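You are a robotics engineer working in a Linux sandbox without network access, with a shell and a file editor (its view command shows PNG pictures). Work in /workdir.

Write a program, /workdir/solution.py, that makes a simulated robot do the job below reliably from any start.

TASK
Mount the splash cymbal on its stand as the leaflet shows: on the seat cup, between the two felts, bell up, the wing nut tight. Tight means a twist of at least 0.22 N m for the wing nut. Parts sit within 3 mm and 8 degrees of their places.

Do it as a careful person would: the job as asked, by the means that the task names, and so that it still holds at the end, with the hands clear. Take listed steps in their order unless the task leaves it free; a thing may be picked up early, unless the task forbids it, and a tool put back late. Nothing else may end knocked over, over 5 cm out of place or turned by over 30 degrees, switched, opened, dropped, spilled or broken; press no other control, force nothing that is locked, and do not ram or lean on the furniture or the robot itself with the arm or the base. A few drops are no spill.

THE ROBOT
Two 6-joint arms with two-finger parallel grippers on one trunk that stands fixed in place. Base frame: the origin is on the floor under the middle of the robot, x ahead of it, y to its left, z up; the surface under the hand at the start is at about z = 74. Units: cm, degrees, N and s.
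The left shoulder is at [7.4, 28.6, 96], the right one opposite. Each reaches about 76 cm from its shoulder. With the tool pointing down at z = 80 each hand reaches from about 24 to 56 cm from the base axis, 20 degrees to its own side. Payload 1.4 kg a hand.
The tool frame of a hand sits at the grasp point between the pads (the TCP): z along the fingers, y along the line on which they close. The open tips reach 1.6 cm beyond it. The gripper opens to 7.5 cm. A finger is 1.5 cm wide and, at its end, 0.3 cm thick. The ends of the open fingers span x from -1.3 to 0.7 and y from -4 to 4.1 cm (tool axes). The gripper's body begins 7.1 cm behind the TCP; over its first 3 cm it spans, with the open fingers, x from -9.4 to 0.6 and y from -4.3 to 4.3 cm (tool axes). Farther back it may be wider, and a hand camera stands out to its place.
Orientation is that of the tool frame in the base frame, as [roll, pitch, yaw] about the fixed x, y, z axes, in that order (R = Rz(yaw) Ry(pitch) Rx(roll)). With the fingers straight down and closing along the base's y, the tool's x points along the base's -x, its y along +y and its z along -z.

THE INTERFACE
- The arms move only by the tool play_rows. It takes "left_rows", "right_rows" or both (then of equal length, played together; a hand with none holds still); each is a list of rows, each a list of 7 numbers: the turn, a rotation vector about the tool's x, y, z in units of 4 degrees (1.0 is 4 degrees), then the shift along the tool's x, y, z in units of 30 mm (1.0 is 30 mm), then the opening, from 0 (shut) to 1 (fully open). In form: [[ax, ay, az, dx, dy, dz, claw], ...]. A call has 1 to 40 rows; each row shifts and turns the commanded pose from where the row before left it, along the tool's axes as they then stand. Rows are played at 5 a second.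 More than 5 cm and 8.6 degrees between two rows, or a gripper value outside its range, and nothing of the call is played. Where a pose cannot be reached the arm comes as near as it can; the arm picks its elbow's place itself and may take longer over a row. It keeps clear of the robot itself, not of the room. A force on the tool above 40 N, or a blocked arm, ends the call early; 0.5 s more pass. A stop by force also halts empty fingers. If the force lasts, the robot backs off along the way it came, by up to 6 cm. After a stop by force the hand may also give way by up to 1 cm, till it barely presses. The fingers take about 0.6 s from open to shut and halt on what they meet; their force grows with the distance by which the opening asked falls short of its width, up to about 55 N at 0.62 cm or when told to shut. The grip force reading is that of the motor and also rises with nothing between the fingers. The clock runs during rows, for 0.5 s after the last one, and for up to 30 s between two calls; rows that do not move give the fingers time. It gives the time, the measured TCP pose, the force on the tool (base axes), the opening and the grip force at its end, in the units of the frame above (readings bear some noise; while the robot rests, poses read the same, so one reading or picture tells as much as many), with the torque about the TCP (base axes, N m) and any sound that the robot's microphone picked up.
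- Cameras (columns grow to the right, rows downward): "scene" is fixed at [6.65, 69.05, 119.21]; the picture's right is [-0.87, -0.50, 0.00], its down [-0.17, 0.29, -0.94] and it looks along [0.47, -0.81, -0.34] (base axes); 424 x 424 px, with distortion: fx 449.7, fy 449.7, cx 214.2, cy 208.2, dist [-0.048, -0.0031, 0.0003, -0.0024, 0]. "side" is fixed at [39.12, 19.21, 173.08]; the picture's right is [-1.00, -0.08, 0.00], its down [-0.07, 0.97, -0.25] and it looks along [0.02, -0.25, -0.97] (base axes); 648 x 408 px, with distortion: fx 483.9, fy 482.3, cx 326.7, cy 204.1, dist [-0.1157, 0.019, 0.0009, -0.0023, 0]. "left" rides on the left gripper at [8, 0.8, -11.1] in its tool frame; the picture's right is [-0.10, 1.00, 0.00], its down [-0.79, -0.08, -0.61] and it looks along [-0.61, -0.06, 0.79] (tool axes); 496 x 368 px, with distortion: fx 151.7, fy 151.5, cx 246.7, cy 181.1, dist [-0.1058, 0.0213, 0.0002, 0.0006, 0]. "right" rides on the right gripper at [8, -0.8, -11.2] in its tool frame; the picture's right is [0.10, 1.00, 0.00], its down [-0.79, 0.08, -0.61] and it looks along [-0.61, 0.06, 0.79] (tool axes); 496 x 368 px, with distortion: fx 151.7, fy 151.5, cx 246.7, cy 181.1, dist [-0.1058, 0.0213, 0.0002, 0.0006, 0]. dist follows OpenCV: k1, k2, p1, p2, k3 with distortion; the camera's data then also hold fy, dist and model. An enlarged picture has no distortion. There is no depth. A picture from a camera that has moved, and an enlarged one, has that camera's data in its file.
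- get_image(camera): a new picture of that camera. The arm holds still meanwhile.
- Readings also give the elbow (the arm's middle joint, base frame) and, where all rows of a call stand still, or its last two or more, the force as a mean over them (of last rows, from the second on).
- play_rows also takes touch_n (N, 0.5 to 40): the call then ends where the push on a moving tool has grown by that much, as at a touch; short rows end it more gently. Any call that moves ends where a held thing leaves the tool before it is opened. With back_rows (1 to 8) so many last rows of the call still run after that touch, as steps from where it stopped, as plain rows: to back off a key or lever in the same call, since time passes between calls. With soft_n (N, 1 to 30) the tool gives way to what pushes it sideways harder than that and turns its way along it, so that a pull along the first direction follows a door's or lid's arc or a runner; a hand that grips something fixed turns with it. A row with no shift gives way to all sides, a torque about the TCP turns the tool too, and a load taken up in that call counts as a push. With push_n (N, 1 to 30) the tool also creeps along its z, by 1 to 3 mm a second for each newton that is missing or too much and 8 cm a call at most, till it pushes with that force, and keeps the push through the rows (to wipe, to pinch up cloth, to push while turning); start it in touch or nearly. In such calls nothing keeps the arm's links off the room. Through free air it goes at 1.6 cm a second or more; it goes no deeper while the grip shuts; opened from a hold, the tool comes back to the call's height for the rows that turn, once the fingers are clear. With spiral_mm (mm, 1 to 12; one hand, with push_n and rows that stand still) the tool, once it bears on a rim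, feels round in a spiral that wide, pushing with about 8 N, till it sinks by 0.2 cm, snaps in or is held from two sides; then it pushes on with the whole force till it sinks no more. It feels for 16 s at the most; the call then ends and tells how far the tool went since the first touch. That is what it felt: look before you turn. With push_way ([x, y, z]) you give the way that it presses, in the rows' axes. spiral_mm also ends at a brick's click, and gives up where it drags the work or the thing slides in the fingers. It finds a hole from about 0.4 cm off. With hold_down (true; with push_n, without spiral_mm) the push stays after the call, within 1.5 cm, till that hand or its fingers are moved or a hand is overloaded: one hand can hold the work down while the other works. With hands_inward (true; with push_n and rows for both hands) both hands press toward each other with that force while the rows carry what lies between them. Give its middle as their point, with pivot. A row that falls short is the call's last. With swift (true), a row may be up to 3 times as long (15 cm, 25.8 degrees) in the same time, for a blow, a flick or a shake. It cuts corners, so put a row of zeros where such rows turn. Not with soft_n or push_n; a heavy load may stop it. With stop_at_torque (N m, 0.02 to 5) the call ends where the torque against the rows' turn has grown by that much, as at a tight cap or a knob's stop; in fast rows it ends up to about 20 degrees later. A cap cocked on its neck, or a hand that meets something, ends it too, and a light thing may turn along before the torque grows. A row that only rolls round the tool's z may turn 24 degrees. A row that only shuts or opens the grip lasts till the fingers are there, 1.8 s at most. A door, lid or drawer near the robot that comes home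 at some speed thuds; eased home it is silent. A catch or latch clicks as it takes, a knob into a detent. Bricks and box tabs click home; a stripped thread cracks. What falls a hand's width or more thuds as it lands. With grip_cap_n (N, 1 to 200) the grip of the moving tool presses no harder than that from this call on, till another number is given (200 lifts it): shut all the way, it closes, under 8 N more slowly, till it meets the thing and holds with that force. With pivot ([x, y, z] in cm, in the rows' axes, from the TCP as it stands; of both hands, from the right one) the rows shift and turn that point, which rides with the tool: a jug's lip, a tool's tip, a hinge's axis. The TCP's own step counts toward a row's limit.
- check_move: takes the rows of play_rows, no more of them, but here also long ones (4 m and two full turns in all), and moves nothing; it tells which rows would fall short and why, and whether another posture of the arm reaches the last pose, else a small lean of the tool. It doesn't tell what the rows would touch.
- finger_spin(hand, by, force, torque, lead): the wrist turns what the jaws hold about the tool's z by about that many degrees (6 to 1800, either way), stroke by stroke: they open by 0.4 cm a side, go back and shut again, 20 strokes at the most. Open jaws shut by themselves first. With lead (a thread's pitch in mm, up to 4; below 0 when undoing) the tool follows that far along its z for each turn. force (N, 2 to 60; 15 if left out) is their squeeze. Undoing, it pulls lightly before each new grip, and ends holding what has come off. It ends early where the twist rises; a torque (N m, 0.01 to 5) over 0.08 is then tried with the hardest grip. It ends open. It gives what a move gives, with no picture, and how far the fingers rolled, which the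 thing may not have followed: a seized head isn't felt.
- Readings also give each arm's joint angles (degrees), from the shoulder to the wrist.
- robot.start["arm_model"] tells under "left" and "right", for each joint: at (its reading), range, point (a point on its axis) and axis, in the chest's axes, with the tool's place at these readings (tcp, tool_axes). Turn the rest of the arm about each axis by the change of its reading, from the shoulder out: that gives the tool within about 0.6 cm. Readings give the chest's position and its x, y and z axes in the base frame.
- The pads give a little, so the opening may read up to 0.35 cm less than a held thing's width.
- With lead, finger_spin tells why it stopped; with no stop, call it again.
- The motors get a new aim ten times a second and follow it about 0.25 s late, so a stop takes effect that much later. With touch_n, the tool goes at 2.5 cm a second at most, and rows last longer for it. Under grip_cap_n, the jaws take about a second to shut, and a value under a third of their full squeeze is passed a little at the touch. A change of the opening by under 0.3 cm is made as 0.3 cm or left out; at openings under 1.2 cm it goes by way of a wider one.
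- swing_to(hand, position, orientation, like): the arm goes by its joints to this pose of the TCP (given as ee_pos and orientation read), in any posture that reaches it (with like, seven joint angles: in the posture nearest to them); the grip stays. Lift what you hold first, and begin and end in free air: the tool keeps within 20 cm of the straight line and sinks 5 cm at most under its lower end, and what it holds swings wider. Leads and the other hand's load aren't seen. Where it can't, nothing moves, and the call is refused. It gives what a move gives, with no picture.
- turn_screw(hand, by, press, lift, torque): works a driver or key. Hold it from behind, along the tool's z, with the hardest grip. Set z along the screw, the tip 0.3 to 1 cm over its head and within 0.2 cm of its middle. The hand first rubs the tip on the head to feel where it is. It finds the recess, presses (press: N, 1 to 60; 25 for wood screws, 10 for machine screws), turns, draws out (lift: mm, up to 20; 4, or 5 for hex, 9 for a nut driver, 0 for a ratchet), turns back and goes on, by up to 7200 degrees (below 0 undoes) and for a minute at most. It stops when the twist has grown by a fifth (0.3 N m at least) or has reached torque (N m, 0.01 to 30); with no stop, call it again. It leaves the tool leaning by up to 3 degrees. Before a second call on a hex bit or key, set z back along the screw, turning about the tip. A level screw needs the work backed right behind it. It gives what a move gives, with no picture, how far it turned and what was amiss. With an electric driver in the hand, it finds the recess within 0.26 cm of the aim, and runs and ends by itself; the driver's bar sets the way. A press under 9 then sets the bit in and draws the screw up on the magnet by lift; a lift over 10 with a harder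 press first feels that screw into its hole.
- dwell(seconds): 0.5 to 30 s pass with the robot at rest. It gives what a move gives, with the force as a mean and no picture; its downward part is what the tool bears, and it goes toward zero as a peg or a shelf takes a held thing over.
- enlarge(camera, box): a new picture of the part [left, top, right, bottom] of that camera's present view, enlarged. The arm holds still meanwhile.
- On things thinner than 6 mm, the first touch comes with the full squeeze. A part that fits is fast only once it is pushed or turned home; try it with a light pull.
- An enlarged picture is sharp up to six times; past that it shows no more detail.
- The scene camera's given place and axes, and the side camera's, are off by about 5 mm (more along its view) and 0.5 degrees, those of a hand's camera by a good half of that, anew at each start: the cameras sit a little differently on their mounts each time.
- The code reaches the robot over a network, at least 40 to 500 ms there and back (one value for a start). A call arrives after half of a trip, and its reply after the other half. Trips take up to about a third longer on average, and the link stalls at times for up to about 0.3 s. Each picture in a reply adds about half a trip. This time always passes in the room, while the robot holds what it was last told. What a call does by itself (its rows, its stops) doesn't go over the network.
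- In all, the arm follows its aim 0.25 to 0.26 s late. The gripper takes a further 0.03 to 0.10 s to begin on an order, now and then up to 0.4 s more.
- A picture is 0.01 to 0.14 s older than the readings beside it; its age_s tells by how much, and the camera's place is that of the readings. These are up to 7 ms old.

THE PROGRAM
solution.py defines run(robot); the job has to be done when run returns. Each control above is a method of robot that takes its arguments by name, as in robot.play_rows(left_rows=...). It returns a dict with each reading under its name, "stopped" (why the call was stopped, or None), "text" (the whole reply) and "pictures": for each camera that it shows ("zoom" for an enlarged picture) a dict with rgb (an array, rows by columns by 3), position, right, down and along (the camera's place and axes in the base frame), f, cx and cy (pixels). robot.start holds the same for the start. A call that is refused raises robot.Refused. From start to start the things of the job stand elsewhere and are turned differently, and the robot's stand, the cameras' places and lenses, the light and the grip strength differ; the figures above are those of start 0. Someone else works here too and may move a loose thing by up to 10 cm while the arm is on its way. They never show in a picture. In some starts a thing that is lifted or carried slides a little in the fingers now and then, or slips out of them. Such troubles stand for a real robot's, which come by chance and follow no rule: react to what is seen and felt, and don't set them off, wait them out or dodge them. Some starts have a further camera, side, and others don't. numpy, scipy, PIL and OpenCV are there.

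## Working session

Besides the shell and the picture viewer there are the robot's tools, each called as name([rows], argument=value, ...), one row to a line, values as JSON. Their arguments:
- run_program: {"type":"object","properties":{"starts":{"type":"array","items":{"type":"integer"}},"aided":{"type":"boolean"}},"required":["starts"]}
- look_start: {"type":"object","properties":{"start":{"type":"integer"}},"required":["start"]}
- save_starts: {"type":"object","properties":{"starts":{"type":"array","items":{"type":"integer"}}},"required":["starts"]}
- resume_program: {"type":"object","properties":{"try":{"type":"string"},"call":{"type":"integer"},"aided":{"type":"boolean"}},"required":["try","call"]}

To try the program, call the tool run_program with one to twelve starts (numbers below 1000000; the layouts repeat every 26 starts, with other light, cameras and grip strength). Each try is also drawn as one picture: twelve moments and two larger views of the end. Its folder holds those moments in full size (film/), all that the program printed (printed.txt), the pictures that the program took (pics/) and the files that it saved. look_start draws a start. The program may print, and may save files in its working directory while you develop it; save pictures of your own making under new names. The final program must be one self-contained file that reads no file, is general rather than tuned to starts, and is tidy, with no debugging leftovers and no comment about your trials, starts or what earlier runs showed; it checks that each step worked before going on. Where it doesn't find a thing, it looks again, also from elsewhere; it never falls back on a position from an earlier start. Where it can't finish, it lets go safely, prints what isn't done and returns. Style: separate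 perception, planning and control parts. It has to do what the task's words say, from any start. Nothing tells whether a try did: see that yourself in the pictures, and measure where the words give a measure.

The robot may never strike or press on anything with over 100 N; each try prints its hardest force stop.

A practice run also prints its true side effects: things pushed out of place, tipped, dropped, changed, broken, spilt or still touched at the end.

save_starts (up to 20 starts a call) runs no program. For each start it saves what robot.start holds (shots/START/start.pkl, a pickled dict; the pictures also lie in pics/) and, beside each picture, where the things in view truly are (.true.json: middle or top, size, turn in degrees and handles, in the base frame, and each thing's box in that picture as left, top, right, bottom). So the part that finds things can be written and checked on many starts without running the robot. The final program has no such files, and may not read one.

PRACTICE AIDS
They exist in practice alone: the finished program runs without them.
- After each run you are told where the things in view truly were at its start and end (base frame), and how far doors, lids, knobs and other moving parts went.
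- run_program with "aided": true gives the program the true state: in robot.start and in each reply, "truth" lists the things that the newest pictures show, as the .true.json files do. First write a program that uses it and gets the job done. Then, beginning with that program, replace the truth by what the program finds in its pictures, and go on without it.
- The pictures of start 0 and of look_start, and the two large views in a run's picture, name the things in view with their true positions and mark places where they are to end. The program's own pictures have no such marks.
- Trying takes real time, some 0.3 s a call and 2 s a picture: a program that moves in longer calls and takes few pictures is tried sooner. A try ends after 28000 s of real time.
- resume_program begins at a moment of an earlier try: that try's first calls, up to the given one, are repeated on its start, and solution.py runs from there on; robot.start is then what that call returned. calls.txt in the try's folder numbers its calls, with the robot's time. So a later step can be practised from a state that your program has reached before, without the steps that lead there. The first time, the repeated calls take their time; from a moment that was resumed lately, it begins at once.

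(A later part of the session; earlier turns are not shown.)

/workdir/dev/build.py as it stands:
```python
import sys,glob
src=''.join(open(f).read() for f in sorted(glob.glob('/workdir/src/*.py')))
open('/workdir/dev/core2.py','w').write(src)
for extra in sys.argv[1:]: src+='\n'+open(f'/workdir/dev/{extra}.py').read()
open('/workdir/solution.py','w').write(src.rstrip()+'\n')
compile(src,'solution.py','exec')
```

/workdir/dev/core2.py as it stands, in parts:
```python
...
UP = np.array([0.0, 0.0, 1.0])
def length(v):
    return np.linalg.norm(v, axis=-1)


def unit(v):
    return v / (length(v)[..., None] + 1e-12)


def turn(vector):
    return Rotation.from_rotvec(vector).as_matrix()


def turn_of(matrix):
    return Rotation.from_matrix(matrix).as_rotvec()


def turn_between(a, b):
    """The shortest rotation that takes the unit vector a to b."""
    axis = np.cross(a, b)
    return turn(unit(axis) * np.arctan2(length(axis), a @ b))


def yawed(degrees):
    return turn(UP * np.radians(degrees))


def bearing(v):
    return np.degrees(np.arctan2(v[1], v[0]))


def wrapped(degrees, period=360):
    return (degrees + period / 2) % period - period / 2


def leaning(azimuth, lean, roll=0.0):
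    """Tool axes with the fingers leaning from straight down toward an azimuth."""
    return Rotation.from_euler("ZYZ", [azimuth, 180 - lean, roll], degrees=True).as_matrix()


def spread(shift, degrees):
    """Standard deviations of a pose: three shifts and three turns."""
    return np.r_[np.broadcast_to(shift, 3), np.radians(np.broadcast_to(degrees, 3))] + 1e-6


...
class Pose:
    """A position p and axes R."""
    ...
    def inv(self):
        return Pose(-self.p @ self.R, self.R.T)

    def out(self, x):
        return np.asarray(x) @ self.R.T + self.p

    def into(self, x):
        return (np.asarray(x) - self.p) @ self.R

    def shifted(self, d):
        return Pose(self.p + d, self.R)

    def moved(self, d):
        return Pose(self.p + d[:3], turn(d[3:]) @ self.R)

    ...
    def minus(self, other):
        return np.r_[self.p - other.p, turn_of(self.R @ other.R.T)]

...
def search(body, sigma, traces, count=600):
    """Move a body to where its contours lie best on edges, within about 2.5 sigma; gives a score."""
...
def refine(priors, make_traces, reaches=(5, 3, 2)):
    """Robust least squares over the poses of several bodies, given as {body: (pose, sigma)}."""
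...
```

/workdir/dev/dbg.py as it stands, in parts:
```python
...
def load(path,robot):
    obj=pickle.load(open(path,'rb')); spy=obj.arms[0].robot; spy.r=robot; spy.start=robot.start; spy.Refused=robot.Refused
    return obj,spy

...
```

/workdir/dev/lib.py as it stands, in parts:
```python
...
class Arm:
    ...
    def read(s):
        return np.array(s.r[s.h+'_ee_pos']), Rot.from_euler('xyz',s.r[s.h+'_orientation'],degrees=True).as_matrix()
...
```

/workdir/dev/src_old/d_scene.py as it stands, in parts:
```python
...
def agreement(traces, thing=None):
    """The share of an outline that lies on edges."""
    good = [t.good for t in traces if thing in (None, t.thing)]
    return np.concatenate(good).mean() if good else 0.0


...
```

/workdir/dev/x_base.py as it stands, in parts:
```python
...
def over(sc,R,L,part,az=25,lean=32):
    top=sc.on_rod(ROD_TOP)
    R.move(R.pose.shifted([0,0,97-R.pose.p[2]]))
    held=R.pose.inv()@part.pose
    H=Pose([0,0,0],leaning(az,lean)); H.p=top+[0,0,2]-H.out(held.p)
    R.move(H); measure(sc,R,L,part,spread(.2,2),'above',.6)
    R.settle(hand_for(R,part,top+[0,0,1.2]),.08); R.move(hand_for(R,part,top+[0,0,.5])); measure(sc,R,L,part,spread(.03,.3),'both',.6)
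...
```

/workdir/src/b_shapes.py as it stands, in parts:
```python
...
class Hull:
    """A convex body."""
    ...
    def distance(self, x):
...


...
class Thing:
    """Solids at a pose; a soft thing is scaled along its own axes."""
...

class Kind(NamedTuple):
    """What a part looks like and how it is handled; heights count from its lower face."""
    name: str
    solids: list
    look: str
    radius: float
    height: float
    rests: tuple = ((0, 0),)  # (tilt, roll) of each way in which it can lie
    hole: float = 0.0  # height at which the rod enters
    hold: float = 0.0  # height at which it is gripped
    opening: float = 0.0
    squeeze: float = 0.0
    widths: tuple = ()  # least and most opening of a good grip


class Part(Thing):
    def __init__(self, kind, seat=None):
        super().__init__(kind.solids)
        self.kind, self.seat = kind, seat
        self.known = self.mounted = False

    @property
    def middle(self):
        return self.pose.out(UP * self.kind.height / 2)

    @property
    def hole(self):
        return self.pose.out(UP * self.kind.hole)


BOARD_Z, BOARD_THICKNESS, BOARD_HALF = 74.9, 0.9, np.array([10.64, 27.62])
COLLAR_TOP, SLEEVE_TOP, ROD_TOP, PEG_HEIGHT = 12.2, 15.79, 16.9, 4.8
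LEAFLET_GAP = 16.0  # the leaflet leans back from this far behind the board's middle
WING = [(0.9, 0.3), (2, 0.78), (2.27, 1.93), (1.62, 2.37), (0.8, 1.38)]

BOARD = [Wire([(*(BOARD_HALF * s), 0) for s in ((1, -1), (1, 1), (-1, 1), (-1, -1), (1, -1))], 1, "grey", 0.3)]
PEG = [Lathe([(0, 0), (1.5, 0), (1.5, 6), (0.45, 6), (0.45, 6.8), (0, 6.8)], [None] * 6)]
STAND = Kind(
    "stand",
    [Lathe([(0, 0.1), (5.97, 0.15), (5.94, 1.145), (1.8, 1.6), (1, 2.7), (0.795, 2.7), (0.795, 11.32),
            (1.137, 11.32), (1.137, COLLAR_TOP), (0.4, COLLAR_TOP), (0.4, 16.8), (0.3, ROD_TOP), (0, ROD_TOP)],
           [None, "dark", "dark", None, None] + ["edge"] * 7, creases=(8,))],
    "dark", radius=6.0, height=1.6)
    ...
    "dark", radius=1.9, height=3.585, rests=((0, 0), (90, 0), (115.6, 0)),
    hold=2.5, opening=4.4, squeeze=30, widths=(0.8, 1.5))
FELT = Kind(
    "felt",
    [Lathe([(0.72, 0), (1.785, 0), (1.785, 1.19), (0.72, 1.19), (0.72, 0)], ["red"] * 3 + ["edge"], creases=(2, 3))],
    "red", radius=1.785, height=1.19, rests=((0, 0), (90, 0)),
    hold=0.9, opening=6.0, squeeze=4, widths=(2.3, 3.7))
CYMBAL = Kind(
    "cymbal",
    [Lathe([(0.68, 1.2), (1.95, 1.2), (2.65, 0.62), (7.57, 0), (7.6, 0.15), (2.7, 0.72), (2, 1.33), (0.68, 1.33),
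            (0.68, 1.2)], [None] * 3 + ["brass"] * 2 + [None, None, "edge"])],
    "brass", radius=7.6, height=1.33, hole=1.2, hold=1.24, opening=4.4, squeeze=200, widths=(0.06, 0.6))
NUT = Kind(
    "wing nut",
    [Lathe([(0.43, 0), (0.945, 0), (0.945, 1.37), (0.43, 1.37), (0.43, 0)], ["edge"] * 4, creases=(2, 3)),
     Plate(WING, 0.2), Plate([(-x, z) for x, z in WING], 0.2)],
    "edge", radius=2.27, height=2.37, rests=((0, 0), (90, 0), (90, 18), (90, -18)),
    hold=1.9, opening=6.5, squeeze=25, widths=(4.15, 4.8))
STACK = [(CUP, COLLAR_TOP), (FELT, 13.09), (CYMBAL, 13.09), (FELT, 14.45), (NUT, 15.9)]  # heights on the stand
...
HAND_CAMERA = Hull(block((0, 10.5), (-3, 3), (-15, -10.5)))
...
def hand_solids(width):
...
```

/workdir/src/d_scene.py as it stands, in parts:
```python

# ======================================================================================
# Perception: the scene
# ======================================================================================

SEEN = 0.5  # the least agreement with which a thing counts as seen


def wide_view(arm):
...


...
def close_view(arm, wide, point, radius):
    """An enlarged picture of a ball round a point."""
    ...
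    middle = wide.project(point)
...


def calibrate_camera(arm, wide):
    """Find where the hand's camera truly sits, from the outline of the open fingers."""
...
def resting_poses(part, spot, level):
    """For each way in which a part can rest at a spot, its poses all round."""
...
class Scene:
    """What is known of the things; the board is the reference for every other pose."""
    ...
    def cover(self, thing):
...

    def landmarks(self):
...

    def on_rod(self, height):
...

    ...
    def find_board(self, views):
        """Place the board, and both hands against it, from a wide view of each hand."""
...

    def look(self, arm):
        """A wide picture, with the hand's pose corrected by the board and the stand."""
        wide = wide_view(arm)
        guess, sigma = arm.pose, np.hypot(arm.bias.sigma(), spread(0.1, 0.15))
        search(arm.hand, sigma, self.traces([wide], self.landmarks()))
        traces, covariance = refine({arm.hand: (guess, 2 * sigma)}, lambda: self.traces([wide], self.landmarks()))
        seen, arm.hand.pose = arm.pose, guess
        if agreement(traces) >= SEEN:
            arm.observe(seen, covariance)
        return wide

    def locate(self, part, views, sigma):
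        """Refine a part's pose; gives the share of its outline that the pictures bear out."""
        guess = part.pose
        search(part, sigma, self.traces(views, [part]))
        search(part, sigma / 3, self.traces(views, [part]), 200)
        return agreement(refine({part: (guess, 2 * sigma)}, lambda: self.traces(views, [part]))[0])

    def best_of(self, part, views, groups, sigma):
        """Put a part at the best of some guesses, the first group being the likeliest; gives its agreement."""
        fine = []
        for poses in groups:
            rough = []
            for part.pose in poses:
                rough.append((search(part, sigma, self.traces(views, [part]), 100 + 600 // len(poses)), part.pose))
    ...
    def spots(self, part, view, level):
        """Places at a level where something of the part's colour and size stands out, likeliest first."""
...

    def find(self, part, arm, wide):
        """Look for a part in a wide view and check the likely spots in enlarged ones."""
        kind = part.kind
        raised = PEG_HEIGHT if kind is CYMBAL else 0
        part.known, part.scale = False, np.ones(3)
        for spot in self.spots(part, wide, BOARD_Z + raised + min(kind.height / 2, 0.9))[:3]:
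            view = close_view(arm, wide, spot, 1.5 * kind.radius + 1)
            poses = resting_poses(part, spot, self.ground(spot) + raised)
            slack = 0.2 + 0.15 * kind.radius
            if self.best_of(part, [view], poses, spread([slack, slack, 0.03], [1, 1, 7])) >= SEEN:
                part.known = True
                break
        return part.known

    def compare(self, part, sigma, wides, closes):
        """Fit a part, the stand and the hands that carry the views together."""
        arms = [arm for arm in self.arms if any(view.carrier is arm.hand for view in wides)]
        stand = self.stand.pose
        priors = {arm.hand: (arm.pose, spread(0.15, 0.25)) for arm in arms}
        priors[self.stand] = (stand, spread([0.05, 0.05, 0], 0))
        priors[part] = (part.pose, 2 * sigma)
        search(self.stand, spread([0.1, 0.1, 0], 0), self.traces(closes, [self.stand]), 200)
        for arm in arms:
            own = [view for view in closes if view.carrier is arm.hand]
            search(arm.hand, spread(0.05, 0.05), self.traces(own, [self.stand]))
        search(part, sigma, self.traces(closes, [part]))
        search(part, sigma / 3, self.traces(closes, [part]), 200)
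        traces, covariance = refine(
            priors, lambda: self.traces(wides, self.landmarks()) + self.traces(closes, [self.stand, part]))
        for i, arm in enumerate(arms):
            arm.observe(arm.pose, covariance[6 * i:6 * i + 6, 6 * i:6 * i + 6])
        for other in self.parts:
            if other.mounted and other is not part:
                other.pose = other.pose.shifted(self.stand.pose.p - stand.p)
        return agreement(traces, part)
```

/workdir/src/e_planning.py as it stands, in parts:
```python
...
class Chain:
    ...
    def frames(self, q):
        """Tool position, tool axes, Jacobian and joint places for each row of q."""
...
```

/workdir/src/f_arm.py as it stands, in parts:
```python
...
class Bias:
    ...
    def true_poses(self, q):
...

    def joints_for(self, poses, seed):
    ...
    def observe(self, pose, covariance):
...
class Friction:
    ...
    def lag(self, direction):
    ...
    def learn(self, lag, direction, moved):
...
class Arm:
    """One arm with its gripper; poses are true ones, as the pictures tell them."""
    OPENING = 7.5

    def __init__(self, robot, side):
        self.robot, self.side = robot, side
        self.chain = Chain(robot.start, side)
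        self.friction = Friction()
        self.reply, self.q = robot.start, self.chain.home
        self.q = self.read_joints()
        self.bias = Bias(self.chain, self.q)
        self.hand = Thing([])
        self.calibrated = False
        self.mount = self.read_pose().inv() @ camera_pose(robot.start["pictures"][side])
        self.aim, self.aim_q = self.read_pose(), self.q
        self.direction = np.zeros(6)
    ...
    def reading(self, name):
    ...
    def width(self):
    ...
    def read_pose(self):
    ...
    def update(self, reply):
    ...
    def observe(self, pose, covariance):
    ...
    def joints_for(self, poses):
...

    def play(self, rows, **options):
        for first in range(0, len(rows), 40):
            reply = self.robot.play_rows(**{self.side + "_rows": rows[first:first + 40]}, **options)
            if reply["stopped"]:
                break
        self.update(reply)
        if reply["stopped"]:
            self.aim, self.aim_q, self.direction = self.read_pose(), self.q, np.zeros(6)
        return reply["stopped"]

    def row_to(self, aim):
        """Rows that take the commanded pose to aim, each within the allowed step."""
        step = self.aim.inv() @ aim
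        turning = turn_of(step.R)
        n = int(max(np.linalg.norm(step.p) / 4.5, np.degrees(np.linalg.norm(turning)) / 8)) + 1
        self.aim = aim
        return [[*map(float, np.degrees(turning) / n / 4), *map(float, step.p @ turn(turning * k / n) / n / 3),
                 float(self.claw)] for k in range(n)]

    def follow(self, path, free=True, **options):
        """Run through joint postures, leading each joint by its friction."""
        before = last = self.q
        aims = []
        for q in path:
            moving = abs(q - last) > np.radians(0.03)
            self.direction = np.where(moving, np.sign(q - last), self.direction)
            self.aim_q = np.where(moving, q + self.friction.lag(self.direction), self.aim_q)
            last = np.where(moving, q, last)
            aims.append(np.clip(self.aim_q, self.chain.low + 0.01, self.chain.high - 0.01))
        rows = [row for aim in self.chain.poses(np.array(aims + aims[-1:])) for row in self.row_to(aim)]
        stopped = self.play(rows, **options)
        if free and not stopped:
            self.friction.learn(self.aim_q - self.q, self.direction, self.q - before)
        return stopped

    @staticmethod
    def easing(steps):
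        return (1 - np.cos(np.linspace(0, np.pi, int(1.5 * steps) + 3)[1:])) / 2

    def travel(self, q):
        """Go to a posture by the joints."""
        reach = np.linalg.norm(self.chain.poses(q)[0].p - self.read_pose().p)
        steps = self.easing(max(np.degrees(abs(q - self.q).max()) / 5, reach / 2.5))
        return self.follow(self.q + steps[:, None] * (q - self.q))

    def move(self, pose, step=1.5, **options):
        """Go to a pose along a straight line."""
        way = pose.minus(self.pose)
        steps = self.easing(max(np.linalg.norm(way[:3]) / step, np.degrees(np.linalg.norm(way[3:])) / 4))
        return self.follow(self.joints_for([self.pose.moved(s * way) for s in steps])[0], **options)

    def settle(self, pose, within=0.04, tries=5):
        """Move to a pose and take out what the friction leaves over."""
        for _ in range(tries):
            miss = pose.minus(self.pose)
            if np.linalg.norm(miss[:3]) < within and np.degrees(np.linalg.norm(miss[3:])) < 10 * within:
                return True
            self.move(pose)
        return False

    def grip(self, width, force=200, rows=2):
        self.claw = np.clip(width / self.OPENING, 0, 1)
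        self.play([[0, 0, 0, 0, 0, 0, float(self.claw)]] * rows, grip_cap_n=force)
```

```bash
cd /workdir; python3 - <<'E'
p='src/b_shapes.py'; s=open(p).read()
a=s.index('class Kind('); b=s.index('BOARD_Z, BOARD_THICKNESS')
s=s[:a]+'''class Kind(NamedTuple):
    """What a part looks like and how it is handled; heights count from its lower face."""
    name: str
    solids: list
    look: str
    radius: float
    height: float
    rests: tuple = ((0, 0),)  # tilt and roll of each way in which it can lie
    hole: float = 0.0  # height at which the rod enters
    depth: float = 0.0  # how far below the rod's top the hole is brought before the hand opens
    hold: float = 0.0  # height of the point on its axis by which a grip is aimed
    pad: tuple = (0, 0, 1)  # that point in the tool frame
    leans: tuple = (32, 39, 25, 45, 18)  # the first is the best
    roll: float = 0.0  # of the left hand
    opening: float = 0.0
    squeeze: float = 0.0
    widths: tuple = ()  # least and most opening of a good grip


class Part(Thing):
    def __init__(self, kind, seat=None):
        super().__init__(kind.solids)
        self.kind, self.seat = kind, seat
        self.known = self.mounted = False
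        self.origin = None

    @property
    def middle(self):
        return self.pose.out(UP * self.kind.height / 2)

    @property
    def hole(self):
        return self.pose.out(UP * self.kind.hole)

    @property
    def hold(self):
        return self.pose.out(UP * self.kind.hold)

    def gripped(self, hand):
        """The pose that the part takes when the fingers shut on it."""
        closing, axis = hand.R[:, 1], self.pose.R[:, 2]
        if self.kind is CYMBAL:
            outward = unit(hand.p - self.hold)
            return self.pose.turned(turn(np.cross(outward, axis) * np.radians(CYMBAL_SLOPE)), self.hold)
        R = self.pose.R
        if self.kind is FELT:
            across = unit(np.cross(closing, axis))
            R = np.c_[across, np.cross(axis, across), axis]
        return Pose(self.pose.p + closing * (closing @ (hand.p - self.hold)), R)


'''+s[b:]
s=s.replace("LEAFLET_GAP = 16.0","CYMBAL_SLOPE = 8.0\nLEAFLET_GAP = 16.0")
s=s.replace("hold=2.5, opening=4.4","depth=4.5, hold=2.5, opening=4.4")
s=s.replace("hold=0.9, opening=6.0","depth=1.2, hold=0.9, opening=6.0")
s=s.replace('''"brass", radius=7.6, height=1.33, hole=1.2, hold=1.24, opening=4.4, squeeze=200, widths=(0.06, 0.6))''',
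'''"brass", radius=7.6, height=1.33, hole=1.2,
    depth=2.6, hold=1.24, pad=(6.28, 0, 0), leans=(85, 80), roll=-90, opening=4.4, squeeze=200, widths=(0.06, 0.6))''')
s=s.replace("hold=1.9, opening=6.5","depth=0.3, hold=1.9, opening=6.5")
open(p,'w').write(s)

p='src/d_scene.py'; s=open(p).read()
a=s.index('    def look(self'); b=s.index('    def locate(self')
s=s[:a]+'''    def look(self, arm):
        """A wide picture, with the hand's pose corrected by the board and the stand."""
        wide = wide_view(arm)
        guess, stand, sigma = arm.pose, self.stand.pose, np.hypot(arm.bias.sigma(), spread(0.1, 0.15))
        search(arm.hand, sigma, self.traces([wide], self.landmarks()))
        priors = {arm.hand: (guess, 2 * sigma), self.stand: (stand, spread([0.08, 0.08, 0], 0))}
        traces, covariance = refine(priors, lambda: self.traces([wide], self.landmarks()))
        seen, arm.hand.pose = arm.pose, guess
        if agreement(traces, self.board) < SEEN:
            self.stand.pose = stand
            return wide
        arm.observe(seen, covariance[:6, :6])
        in_sight = sum(len(trace.x) for trace in traces if trace.thing is self.stand) > 40
        if in_sight and agreement(traces, self.stand) < SEEN / 2:
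            self.stand.known = False
        self.restack()
        return wide

    def restack(self):
        for part in self.parts:
            if part.mounted:
                part.pose = Pose(self.on_rod(part.pose.p[2] - BOARD_Z), part.pose.R)

'''+s[b:]
a=s.index('    def find(self')
s=s[:a]+'''    def find(self, part, arm, wide):
        """Look for a part in a wide view and check the likely spots in enlarged ones."""
        kind = part.kind
        raised = PEG_HEIGHT if kind is CYMBAL else 0
        slack = 0.2 + 0.15 * kind.radius
        part.known = False
        for spot in self.spots(part, wide, BOARD_Z + raised + min(kind.height / 2, 0.9))[:4]:
            view = close_view(arm, wide, spot, 1.5 * kind.radius + 1)
            poses = resting_poses(part, spot, self.ground(spot) + raised)
            if self.best_of(part, [view], poses, spread([slack, slack, 0.03], [1, 1, 7])) >= SEEN:
                part.known, part.origin = True, part.pose.p
                break
        if part.known and kind is CYMBAL:
            self.fixtures = [Thing(PEG, Pose(part.pose.p - raised * UP))]
        if part.known and kind is STAND:
            part.pose = Pose([*part.pose.p[:2], BOARD_Z])
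            self.restack()
        return part.known

    def confirm(self, part, arm, wide):
        """Check from close by that a part is still where it was, and refine its pose."""
        view = close_view(arm, wide, part.middle, part.kind.radius + 2)
        part.known = self.locate(part, [view], spread([0.3, 0.3, 0.03], [1, 1, 5])) >= SEEN
        return part.known

    def gauge(self, part, arms, groups=None):
        """Measure a part against the rod with the cameras of some hands; tells whether it is seen."""
        wides = [self.look(arm) for arm in arms]
        top = self.on_rod(ROD_TOP - 1)
        balls = [(part.middle, 9), (top, 2.5)] if part.kind is CYMBAL else [((part.middle + top) / 2, 3.4)]
        closes = [close_view(arm, wide, *ball) for arm, wide in zip(arms, wides) for ball in balls]
        priors = {arm.hand: (arm.pose, spread(0.15, 0.25)) for arm in arms}
        priors[self.stand] = (self.stand.pose, spread([0.05, 0.05, 0], 0))
        groups = groups or [[part.pose]]
        for arm in arms:
            own = [view for view in closes if view.carrier is arm.hand]
            search(arm.hand, spread(0.06, 0.05), self.traces(own, [self.stand]))
        for sigma in spread(0.12, 2), spread(0.35, 6):
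            if self.best_of(part, closes, groups, sigma) >= SEEN:
                break
        priors[part] = (part.pose, spread(0.2, 3))
        traces, covariance = refine(
            priors, lambda: self.traces(wides, self.landmarks()) + self.traces(closes, [self.stand, part]))
        if agreement(traces, part) < SEEN:
            part.pose = groups[0][0]
        gap = self.stand.pose.p - part.pose.p
        for i, arm in enumerate(arms):
            arm.observe(arm.pose, covariance[6 * i:6 * i + 6, 6 * i:6 * i + 6])
        self.stand.pose = Pose([*(part.pose.p + gap)[:2], BOARD_Z])
        self.restack()
        return agreement(traces, part) >= SEEN
'''
open(p,'w').write(s)

p='src/e_planning.py'; s=open(p).read()
s=s.replace('''# ======================================================================================

class Chain''','''# ======================================================================================

class Setback(Exception):
    """A step did not work out."""


class Chain''')
s=s.rstrip('\n')+'''


def way_in(kind, pose):
    """The poses that lead to a grip; the first is the one to look from."""
    if kind is CYMBAL:
        outside = pose.shifted(-3.5 * pose.R[:, 0] * [1, 1, 0])
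        return [outside.shifted(3 * UP), outside, pose]
    return [pose.shifted(4 * UP), pose.shifted(1.2 * UP), pose]


def upright(hand, held, place):
    """The pose to which a hand has to go so that what it holds stands upright at a place."""
    return Pose(place, turn_between(held.R[:, 2], UP) @ held.R) @ held.inv() @ hand


def astride(nut, azimuth, lean):
    """The pose from which a nut on the rod is turned."""
    R = leaning(azimuth, lean)
    return Pose(nut.pose.out(1.4 * UP) - R @ NUT.pad, R)


def cheapest(options, complaint):
    """The option with the least cost, which is its first entry; gives the other entries."""
    options = [option for option in options if np.isfinite(option[0])]
    if not options:
        raise Setback(complaint)
    return min(options, key=lambda option: option[0])[1:]


class Planner:
    """Chooses hand poses that the arms reach and that keep clear of the scene."""
    CLEAR = 2.5  # room round a travelling hand
    DETOURS = [(0, 0), (5, 0), (11, 0), (18, 0), (0, 6), (6, 7), (13, 9), (21, 9)]  # up, back
    VIEWPOINTS = [(-16, 18, 24, -10, 18), (-5, 25, 20, -25, 25), (-20, 9, 22, 0, 12)]  # from the board; azimuth, lean

    def __init__(self, scene):
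        self.scene = scene

    def margins(self, arm, poses):
        """Degrees to the nearest joint limit at each pose; below zero where it is out of reach."""
        q, short = arm.joints_for(poses)
        return np.where(short < 0.02, arm.chain.margin(q), -1)

    def heights(self, solids, poses):
        corners = np.vstack([solid.points for solid in solids])
        placed = np.array([pose.out(corners) for pose in poses])
        return (placed[..., 2] - self.scene.ground(placed)).min(1)

    def room(self, arm, solids, poses, apart):
        """The distance from some solids to the leaflet and to all things but one, at each pose."""
        things = self.scene.cover(arm.hand) + self.scene.fixtures
        points = np.vstack([thing.points() for thing in things if thing is not apart])
        corners = np.vstack([solid.points for solid in solids])
        placed = np.array([self.scene.board.pose.into(pose.out(corners)) for pose in poses])
        leaflet = (LEAFLET_GAP + 0.5 * placed[..., 2] - placed[..., 0]).min(1)
        local = np.array([pose.into(points) for pose in poses])
        return np.min([leaflet] + [solid.distance(local).min(1) for solid in solids], axis=0)

    def crowding(self, arm, legs):
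        """By how much a route comes too near to anything; near its ends less room will do."""
        solids = hand_solids(arm.width) + [HAND_CAMERA]
        if arm.load:
            solids.append(Hull(arm.pose.into(arm.load.points())))
        path = np.vstack([np.linspace(a, b, int(np.degrees(abs(b - a).max()) / 3) + 2) for a, b in zip(legs, legs[1:])])
        poses = arm.bias.true_poses(path)
        room = np.minimum(self.room(arm, solids, poses, arm.load), self.heights(solids, poses))
        way = np.r_[0, np.cumsum(length(np.diff([pose.p for pose in poses], axis=0)))]
        needed = np.minimum(room[0] + 0.1 * way, room[-1] + 0.1 * (way[-1] - way)) - 0.1
        return max((np.minimum(needed, self.CLEAR) - room).max(), 0)

    def route(self, arm, goal):
        """Postures that lead to a goal, by way of points above or behind both ends where need be."""
        ends = []
        for pose in arm.pose, goal:
            backward = -unit(pose.R[:, 2] * [1, 1, 0])
            q, short = arm.joints_for([pose.shifted(up * UP + back * backward) for up, back in self.DETOURS])
            ends.append(q[short < 0.02])
        if short[0] >= 0.02:
            raise Setback(f"the {arm.side} arm does not reach its goal")
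        routes = [np.array([arm.q, a, b, ends[1][0]]) for a, b in product([arm.q, *ends[0]], ends[1])]
        efforts = [length(np.diff(legs, axis=0)).sum() for legs in routes]
        best, least = None, np.inf
        for i in np.argsort(efforts):
            if efforts[i] < least and (cost := efforts[i] + 3 * self.crowding(arm, routes[i])) < least:
                best, least = routes[i], cost
        if self.crowding(arm, best) > self.CLEAR - 0.5:
            raise Setback(f"the {arm.side} arm has no clear way")
        return [b for a, b in zip(best, best[1:]) if length(b - a) > 0.003]

    def swivel(self, arm, poses, centre):
        """The middle and the half width of the turns about a vertical axis that keep some poses in reach."""
        yaws = np.arange(0, 360, 5)
        margins = self.margins(arm, [pose.turned(yawed(yaw), centre) for yaw in yaws for pose in poses])
        blocked = yaws[margins.reshape(len(yaws), -1).min(1) < 3]
        gaps = np.diff(np.r_[blocked, blocked[0] + 360])
        return wrapped(blocked[gaps.argmax()] + gaps.max() / 2), gaps.max() / 2 - 5

    def threading(self, arm, kind, hand, held):
        """The pose that holds a part over the rod in the middle of the arm's swivel, and that swivel's half width."""
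        top = self.scene.on_rod(ROD_TOP - kind.hole)
        poses = [upright(hand, held, top + height * UP) for height in (2.2, -kind.depth)]
        middle, half = self.swivel(arm, poses, top)
        return poses[0].turned(yawed(middle), top), min(half, 55)

    def grips(self, arm, part, azimuths, leans):
        """Poses that close on a part, each with its cost."""
        kind, solids = part.kind, hand_solids(part.kind.opening) + [HAND_CAMERA]
        axes = [leaning(azimuth, lean, kind.roll * arm.sign) for azimuth, lean in product(azimuths, leans)]
        poses = [Pose(part.hold - R @ kind.pad, R) for R in axes]
        lifts = np.maximum(0.2 - self.heights(solids, poses), 0)
        ways = [way_in(kind, pose.shifted(lift * UP)) for pose, lift in zip(poses, lifts)]
        margins = self.margins(arm, [pose for way in ways for pose in way[::2]]).reshape(-1, 2).min(1)
        for way, lift, margin in zip(ways, lifts, margins):
            if margin > 2 and lift < 0.5 and (room := self.room(arm, solids, way, part).min()) > 0.15:
                stretch = length(part.hold - arm.chain.points[0])
                yield 3 / np.sqrt(margin) + 2 * max(1.5 - room, 0) + stretch / 30, way[-1]

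    def grasp(self, part):
        """The arm and the pose with which an upright part is best taken to the rod."""
        kind, options = part.kind, []
        azimuths = bearing(part.pose.R[:, 0]) + np.array([-90, 90]) if kind is NUT else range(-180, 180, 10)
        for arm, lean in product(self.scene.arms, kind.leans):
            for cost, pose in sorted(self.grips(arm, part, azimuths, [lean]), key=lambda grip: grip[0])[:1]:
                _, half = self.threading(arm, kind, pose, part.gripped(pose))
                narrow = max((55 if kind is NUT else 25) - half, 0) / 10 if half >= 0 else np.inf
                options.append((cost + narrow + abs(lean - kind.leans[0]) / 15, arm, pose))
        return cheapest(options, f"the {kind.name} cannot be gripped")

    def setting_down(self, arm, part, hand, held):
        """Poses that put a part down at its origin nearly upright, each with its cost."""
        solids = hand_solids(part.kind.opening) + [HAND_CAMERA]
        points = hand.into(Thing(part.solids, held).points())
        level = upright(hand, held, part.origin)
        backward = unit(turn_of(turn_between(UP, held.R[:, 2])))
        ground = self.scene.ground(part.origin) + PEG_HEIGHT * (part.kind is CYMBAL)
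        choices = list(product((0, 10, 20, 30), range(0, 360, 15)))
        poses = [level.turned(yawed(yaw) @ turn(backward * np.radians(tilt)), part.origin) for tilt, yaw in choices]
        poses = [pose.shifted((ground + 0.1 - pose.out(points)[:, 2].min()) * UP) for pose in poses]
        margins = np.minimum(*(self.margins(arm, [pose.shifted(up * UP) for pose in poses]) for up in (0, 4)))
        for (tilt, _), pose, margin, height in zip(choices, poses, margins, self.heights(solids, poses)):
            if margin > 2 and height > 0.05 and (room := self.room(arm, solids, [pose], part)[0]) > 0.15:
                yield 3 / np.sqrt(margin) + 2 * max(1.5 - room, 0) + tilt / 10 + max(0.6 - height, 0), pose

    def righting(self, part):
        """The arm and the pose with which a lying part is best taken to be stood up."""
        azimuth, options = bearing(part.pose.R[:, 2]), []
        for arm in self.scene.arms:
            for cost, pose in [*self.grips(arm, part, [azimuth], (-35, -28, -20)),
                               *self.grips(arm, part, [azimuth + 180], (46, 42))]:
                endings = [ending for ending, _ in self.setting_down(arm, part, pose, part.pose)]
                options.append((cost + min(endings, default=np.inf), arm, pose))
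        return cheapest(options, f"the {part.kind.name} cannot be stood up")

    def strokes(self, nut):
        """The arm, the lean and the range of azimuths with which the nut is best turned."""
        options = []
        for arm, lean in product(self.scene.arms, (33, 40, 47)):
            pose = astride(nut, 0, lean)
            middle, half = self.swivel(arm, [pose, pose.shifted(-1.2 * UP)], nut.pose.p)
            if half >= 50:
                options.append((lean / 7 + max(70 - half, 0) / 10, arm, lean, middle - 45, middle + min(half, 55)))
        return cheapest(options, "the wing nut is out of reach")

    def post(self, arm):
        """From where a hand watches the other one work at the rod."""
        place = self.scene.on_rod(ROD_TOP) + [-2, 19 * arm.sign, 4]
        poses = [Pose(place, leaning(-15 * arm.sign, lean)) for lean in (28, 38, 48)]
        return poses[np.minimum(self.margins(arm, poses), 8).argmax()]

    def viewpoints(self, part):
        arms = sorted(self.scene.arms, key=lambda arm: length(arm.chain.points[0] - part.pose.p))
        for (x, y, z, azimuth, lean), arm in product(self.VIEWPOINTS, arms):
            pose = Pose(self.scene.board.pose.p + [x, y * arm.sign, z], leaning(azimuth * arm.sign, lean))
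            if self.margins(arm, [pose])[0] > 2:
                yield arm, pose

    @staticmethod
    def rest(arm):
        return Pose([28, 36 * arm.sign, 100], leaning(0, 18))

'''
open(p,'w').write(s)

p='src/f_arm.py'; s=open(p).read()
s=s.replace('''    OPENING = 7.5

    def __init__(self, robot, side):
        self.robot, self.side = robot, side
''','''    OPENING = 7.5
    STIFFNESS = np.array([80, 80, 80, 12, 10, 10])  # of the joints, N m per radian

    def __init__(self, robot, side):
        self.robot, self.side, self.sign = robot, side, 1 if side == "left" else -1
''')
a=s.index('    def play(self'); b=s.index('    def row_to(')
s=s[:a]+'''    def play(self, rows, **options):
        """Play rows; a stop, a shortfall or the loss of the load is a setback."""
        for first in range(0, len(rows), 40):
            reply = self.robot.play_rows(**{self.side + "_rows": rows[first:first + 40]}, **options)
            self.update(reply)
            trouble = reply["stopped"] or "out of reach" in reply["text"] and "a pose was out of reach"
            if trouble:
                self.aim, self.aim_q, self.direction = self.read_pose(), self.q, np.zeros(6)
            if self.load and self.width < self.load.kind.widths[0] / 2:
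                lost = self.unload()
                lost.known = False
                trouble = f"the {lost.kind.name} left the fingers"
            if trouble:
                raise Setback(trouble)

'''+s[b:]
a=s.index('    def follow(self'); b=s.index('    @staticmethod\n    def easing')
s=s[:a]+'''    def command(self, aims):
        self.play([row for aim in self.chain.poses(np.array([*aims, aims[-1]])) for row in self.row_to(aim)])

    def follow(self, path, free=True):
        """Run through joint postures, leading each joint by its friction."""
        before = last = self.q
        aims = []
        for q in path:
            moving = abs(q - last) > np.radians(0.03)
            self.direction = np.where(moving, np.sign(q - last), self.direction)
            self.aim_q = np.where(moving, q + self.friction.lag(self.direction), self.aim_q)
            last = np.where(moving, q, last)
            aims.append(np.clip(self.aim_q, self.chain.low + 0.01, self.chain.high - 0.01))
        self.command(aims)
        if free:
            self.friction.learn(self.aim_q - self.q, self.direction, self.q - before)

'''+s[b:]
a=s.index('    def travel(self')
s=s[:a]+'''    def travel(self, q):
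        """Go to a posture by the joints."""
        reach = length(self.chain.poses(q)[0].p - self.read_pose().p)
        steps = self.easing(max(np.degrees(abs(q - self.q).max()) / 5, reach / 2.5))
        self.follow(self.q + steps[:, None] * (q - self.q))

    def trace(self, poses, free=True):
        path, short = self.joints_for(poses)
        if short.max() > 0.3:
            raise Setback(f"the {self.side} arm does not reach a pose")
        self.follow(path, free)

    def move(self, pose, free=True):
        """Go to a pose along a straight line; free tells that nothing is touched on the way."""
        way = pose.minus(self.pose)
        steps = self.easing(max(length(way[:3]) / 1.5, np.degrees(length(way[3:])) / 4))
        self.trace([self.pose.moved(s * way) for s in steps], free)

    def settle(self, pose, within, tries=4):
        """Move to a pose and take out what the friction leaves over."""
        for _ in range(tries):
            miss = pose.minus(self.pose)
            if length(miss[:3]) > within or np.degrees(length(miss[3:])) > 10 * within:
                self.move(pose)

    def press(self, poses, point, pushes):
        """Run through poses while pushing down on a point, by aiming the soft joints beyond them."""
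        path = self.joints_for(poses)[0]
        forces = -np.outer(pushes, UP)
        wrenches = np.c_[forces, np.cross(point - np.array([pose.p for pose in poses]), forces)] / 100
        self.follow(path + np.einsum("nij,ni->nj", self.chain.frames(path)[2], wrenches) / self.STIFFNESS, False)

    def relax(self):
        """Stop pushing: aim at where the arm is."""
        aims = np.linspace(self.aim_q, self.q, 4)[1:]
        self.aim_q, self.direction = self.q, np.zeros(6)
        self.command(aims)

    def grip(self, width, force=200):
        self.claw = width / self.OPENING
        self.play([[0, 0, 0, 0, 0, 0, float(self.claw)]] * 2, grip_cap_n=force)

    def take(self, part):
        """Shut on a part; tells whether the fingers met what they should."""
        self.grip(0, part.kind.squeeze)
        if not part.kind.widths[0] < self.width < part.kind.widths[1]:
            return False
        self.load, part.pose = part, part.gripped(self.pose)
        if part.kind is FELT:
            part.scale = np.array([1, self.width / (2 * FELT.radius), 1])
        return True

    def unload(self):
        part, self.load = self.load, None
        part.scale = np.ones(3)
        return part

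'''
open(p,'w').write(s)
E
cat > src/g_job.py <<'E'

# ======================================================================================
# Control: the job
# ======================================================================================

class Job:
    ATTEMPTS = 6
    LYING = 40  # tilt from which a part has to be stood up
    TIGHT = 0.4  # N m beyond the joints' friction, well over the 0.22 N m asked for
    LIGHT, FIRM = 3.0, 14.0  # N on the nut; the firm push keeps the loose stand from turning along
    SURVEYS = [(30, 18, 99, -10, 18), (34, 22, 103, -15, 28), (26, 24, 101, -20, 12)]  # left hand; azimuth, lean

    def __init__(self, robot):
        self.arms = [Arm(robot, "right"), Arm(robot, "left")]
        self.scene = Scene(self.arms)
        self.planner = Planner(self.scene)
        self.surveyed = self.tight = False
        self.twists = []

    def do(self):
        self.persevere(self.survey)
        for part in self.scene.parts[:-1]:
            self.persevere(self.mount, part)
        self.persevere(self.fasten, self.scene.parts[-1])

    def persevere(self, step, *arguments):
        for attempt in range(1, self.ATTEMPTS + 1):
            try:
                self.let_go()
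                return step(*arguments)
            except Setback as setback:
                print(f"Setback: {setback}.")
                if attempt == self.ATTEMPTS:
                    raise

    def withdraw(self):
        """Put down what is held and take the hands away."""
        for arm in self.arms if self.surveyed else ():
            self.go(arm, self.planner.rest(arm))

    def undone(self):
        steps = [f"the {part.kind.name} is not mounted" for part in self.scene.parts if not part.mounted]
        return steps + ["the wing nut is not tight"] * (not self.tight)

    # Getting about and finding things

    def other(self, arm):
        return self.arms[arm is self.arms[0]]

    def go(self, arm, pose):
        for q in self.planner.route(arm, pose):
            arm.travel(q)

    def survey(self):
        scene = self.scene
        for x, y, z, azimuth, lean in self.SURVEYS:
            for arm in sorted(self.arms, key=lambda arm: arm.sign * arm.pose.p[1]):
                arm.travel(arm.joints_for([Pose([x, y * arm.sign, z], leaning(azimuth * arm.sign, lean))])[0][0])
            views = {arm: wide_view(arm) for arm in self.arms}
            for arm, view in views.items():
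                if not arm.calibrated:
                    calibrate_camera(arm, view)
            if all(arm.calibrated for arm in self.arms) and scene.find_board(list(views.values())):
                break
        else:
            raise Setback("the board was not found")
        self.surveyed = True
        for part in sorted([scene.stand, *scene.parts], key=lambda part: "brass dark red edge".index(part.kind.look)):
            for arm in self.arms[::-1] if part.kind is CYMBAL else self.arms:
                if scene.find(part, arm, views[arm]):
                    break
        felts = [part for part in scene.parts if part.kind is FELT]
        if all(felt.known for felt in felts):
            nearer_first = sorted((felt.pose for felt in felts), key=lambda pose: length(pose.p - scene.stand.pose.p))
            for felt, pose in zip(felts, nearer_first):
                felt.pose, felt.origin = pose, pose.p

    def seek(self, part):
        """Look from one place after another for a part that is not known."""
        for arm, pose in () if part.known else self.planner.viewpoints(part):
            self.go(arm, pose)
            if self.scene.find(part, arm, self.scene.look(arm)):
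                break
        if not part.known:
            raise Setback(f"the {part.kind.name} was not found")

    def check_stand(self):
        if not self.scene.stand.known:
            raise Setback("the stand is not where it was")

    # Taking and putting down

    def fetch(self, arm, part, pose):
        """Take a part with a planned grip, and lift it."""
        kind, offset = part.kind, part.pose.inv() @ pose
        self.go(self.other(arm), self.planner.post(self.other(arm)))
        arm.grip(kind.opening)
        self.go(arm, way_in(kind, pose)[0])
        wide = self.scene.look(arm)
        self.check_stand()
        if not self.scene.confirm(part, arm, wide):
            self.scene.find(part, arm, wide)
            raise Setback(f"the {kind.name} is not where it was")
        pose = part.pose @ offset
        for waypoint in way_in(kind, pose)[1:]:
            arm.settle(waypoint, 0.13)
        if not arm.take(part):
            self.back_off(arm, kind)
            raise Setback(f"the grip missed the {kind.name}")
        arm.move(arm.pose.shifted(5 * UP))

    def back_off(self, arm, kind):
        """Open the fingers and leave the way they came."""
        if arm.load:
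            arm.unload()
        arm.grip(kind.opening)
        for waypoint in way_in(kind, arm.pose)[1::-1] if kind is CYMBAL else way_in(kind, arm.pose)[:1]:
            arm.move(waypoint)

    def put_down(self, arm):
        """Stand the held part where it came from."""
        part = arm.load
        pose, = cheapest(self.planner.setting_down(arm, part, arm.pose, part.pose),
                         f"the {part.kind.name} cannot be put down")
        self.go(arm, pose.shifted(4 * UP))
        self.scene.look(arm)
        arm.settle(pose.shifted(UP), 0.15)
        arm.move(pose, free=False)
        self.back_off(arm, part.kind)
        self.scene.find(part, arm, self.scene.look(arm))

    def let_go(self):
        """Free both hands after a setback."""
        for arm in self.arms:
            part = arm.load
            if part and part.mounted:
                arm.relax()
                self.back_off(arm, part.kind)
            elif part:
                lift = self.scene.on_rod(ROD_TOP + 1.5)[2] - part.hole[2]
                if lift > 0 and length((part.hole - self.scene.stand.pose.p)[:2]) < 2:
                    arm.move(arm.pose.shifted(lift * UP), free=False)
                self.put_down(arm)

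    # Putting a part on the rod

    def mount(self, part):
        self.seek(self.scene.stand)
        self.seek(part)
        if part.pose.tilt() > self.LYING:
            arm, pose = self.planner.righting(part)
            self.fetch(arm, part, pose)
            self.put_down(arm)
            self.seek(part)
            if part.pose.tilt() > self.LYING:
                raise Setback(f"the {part.kind.name} did not stay upright")
        arm, pose = self.planner.grasp(part)
        self.fetch(arm, part, pose)
        self.thread(arm, part)
        self.back_off(arm, part.kind)
        self.check_seat(part, self.arms)

    def holding(self, arm, height):
        """The pose that holds the load upright with its hole at a height over the rod's top."""
        return upright(arm.pose, arm.load.pose, self.scene.on_rod(ROD_TOP + height - arm.load.kind.hole))

    def measure(self, arm):
        """Where the hole of the load is, from the rod's top."""
        part = arm.load
        seen = self.scene.gauge(part, self.arms)
        self.check_stand()
        if not seen:
            raise Setback(f"the {part.kind.name} is not seen in the fingers")
        return part.hole - self.scene.on_rod(ROD_TOP)

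    def thread(self, arm, part):
        """Bring the held part over the rod and down on it."""
        kind, top = part.kind, self.scene.on_rod(ROD_TOP)
        pose, half = self.planner.threading(arm, kind, arm.pose, part.pose)
        start = pose.turned(yawed(half if kind is NUT else 0), top)
        for _ in range(4):
            self.go(arm, start)
            self.measure(arm)
            self.centre(arm)
            if self.lower(arm) and (kind is not NUT or self.engage(arm, 2 * half)):
                return
            arm.move(self.holding(arm, 1.5), free=False)
        raise Setback(f"the {kind.name} does not go on the rod")

    def centre(self, arm):
        for _ in range(4):
            arm.settle(self.holding(arm, 1.2), 0.08)
            arm.move(self.holding(arm, 0.5))
            if length(self.measure(arm)[:2]) < 0.15 and arm.load.pose.tilt() < 3:
                return
        raise Setback(f"the {arm.load.kind.name} does not stay over the rod")

    def lower(self, arm):
        """Let the load down the rod in steps; tells whether it got all the way."""
        part, depth = arm.load, arm.load.kind.depth
        for height in np.linspace(0.1, -depth, int(depth / 0.7) + 2):
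            arm.move(self.holding(arm, height), free=False)
            if part.hole[2] > self.scene.on_rod(ROD_TOP + height + 0.45)[2]:
                return False
        miss = self.measure(arm)
        return length(miss[:2]) < 0.3 and miss[2] < 0.4 - depth

    def check_seat(self, part, arms):
        """See that a part which was let go on the rod lies on its seat."""
        scene, R = self.scene, yawed(bearing(part.pose.R[:, 0]))
        if part.kind is NUT:
            groups = [[Pose(part.pose.p, R)], [Pose(part.pose.p, yawed(yaw) @ R) for yaw in range(20, 180, 20)]]
        else:
            heights = np.arange(part.seat, ROD_TOP - part.kind.hole, 0.4)
            groups = [[Pose(scene.on_rod(height), R) for height in some] for some in (heights[:1], heights[1:])]
        part.pose, part.mounted = groups[0][0], False
        part.known = scene.gauge(part, arms, groups)
        miss = part.pose.p - scene.on_rod(part.seat)
        highest = ROD_TOP - part.seat if part.kind is NUT else 0.3
        part.mounted = part.known and length(miss[:2]) < 0.4 and miss[2] < highest and part.pose.tilt() < 8
        if not part.mounted:
            raise Setback(f"the {part.kind.name} is not on its seat")

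    # Screwing the nut on

    def fasten(self, nut):
        if not nut.mounted:
            self.mount(nut)
        self.seek(self.scene.stand)
        arm, lean, low, high = self.planner.strokes(nut)
        self.go(self.other(arm), self.planner.rest(self.other(arm)))
        arm.grip(arm.OPENING)
        self.go(arm, astride(nut, low + 45, lean).shifted(2.5 * UP))
        self.check_seat(nut, [arm])
        arm.move(astride(nut, low + 45, lean))
        for _ in range(40):
            if self.stroke(arm, nut, lean, low, high):
                break
        else:
            raise Setback("the wing nut does not get tight")
        arm.move(arm.pose.shifted(2.5 * UP))
        self.check_seat(nut, [arm])
        if nut.pose.p[2] > self.scene.on_rod(nut.seat + 0.3)[2]:
            raise Setback("the wing nut sticks before it meets the felt")
        self.tight = True

    def engage(self, arm, angle):
        """Turn the held nut onto the thread; tells whether it then resists a light pull."""
        self.screw(arm, angle)
        height = arm.pose.p[2]
        arm.move(arm.pose.shifted(0.9 * UP), free=False)
        caught = arm.pose.p[2] - height < 0.5
        arm.relax()
        return caught

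    def stroke(self, arm, nut, lean, low, high):
        """Swing back, grip the nut by its hub or its wing tips and turn it on; tells whether it is tight."""
        now = bearing(arm.pose.R[:, 2])
        start = high - (high - bearing(nut.pose.R[:, 0])) % 90
        arm.trace([astride(nut, now + s * (start - now), lean) for s in arm.easing(abs(start - now) / 8)])
        self.check_seat(nut, [arm])
        start += wrapped(bearing(nut.pose.R[:, 0]) - start, 90)
        arm.settle(astride(nut, min(start, high + 3), lean), 0.15, 2)
        arm.grip(0)
        tight = False
        if min(abs(arm.width - 2 * half) for half in (HUB_RADIUS, NUT.radius)) < 0.4:
            arm.load = nut
            tight = self.screw(arm, start - low)
            arm.unload()
        arm.grip(arm.OPENING)
        return tight

    def screw(self, arm, angle):
        """Turn the held nut clockwise by an angle at the most; tells whether it has got tight."""
        nut = arm.load
        start, point = arm.pose, nut.hold
        idle = np.median(self.twists + [0.05] * 3)
        near = nut.pose.p[2] < self.scene.on_rod(nut.seat + 0.3)[2]
        turned = push = twist = 0
        while turned < angle and twist < self.TIGHT:
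            step = min(np.clip((self.TIGHT - twist) / 0.025, 5, 15), angle - turned) if push else 0
            pushes = np.linspace(push, self.FIRM if near or twist > 0.12 else max(push, self.LIGHT), 4)[1:]
            angles = np.linspace(turned, turned + step, 4)[1:]
            arm.press([start.turned(yawed(-a), point) for a in angles], point, pushes)
            turned, push, twist = turned + step, pushes[-1], arm.reading("torque")[2] - idle
            if step and not near:
                self.twists.append(twist + idle)
        arm.relax()
        return twist >= self.TIGHT


def run(robot):
    job = Job(robot)
    for step in job.do, job.let_go, job.withdraw:
        try:
            step()
        except (Setback, robot.Refused) as trouble:
            print(f"Stopped: {trouble}.")
    print("Not done: " + ", ".join(job.undone()) + "." if job.undone() else "The cymbal is mounted.")
E
python3 - <<'E'
p='/workdir/src/b_shapes.py'; s=open(p).read()
s=s.replace("WING = [","HUB_RADIUS = 0.945\nWING = [").replace("(0.945, 0), (0.945, 1.37)","(HUB_RADIUS, 0), (HUB_RADIUS, 1.37)")
open(p,'w').write(s)
E
python3 dev/build.py && python3 -c "
import sys; sys.path.insert(0,'dev'); import core2"
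```

```text
(no output)
```

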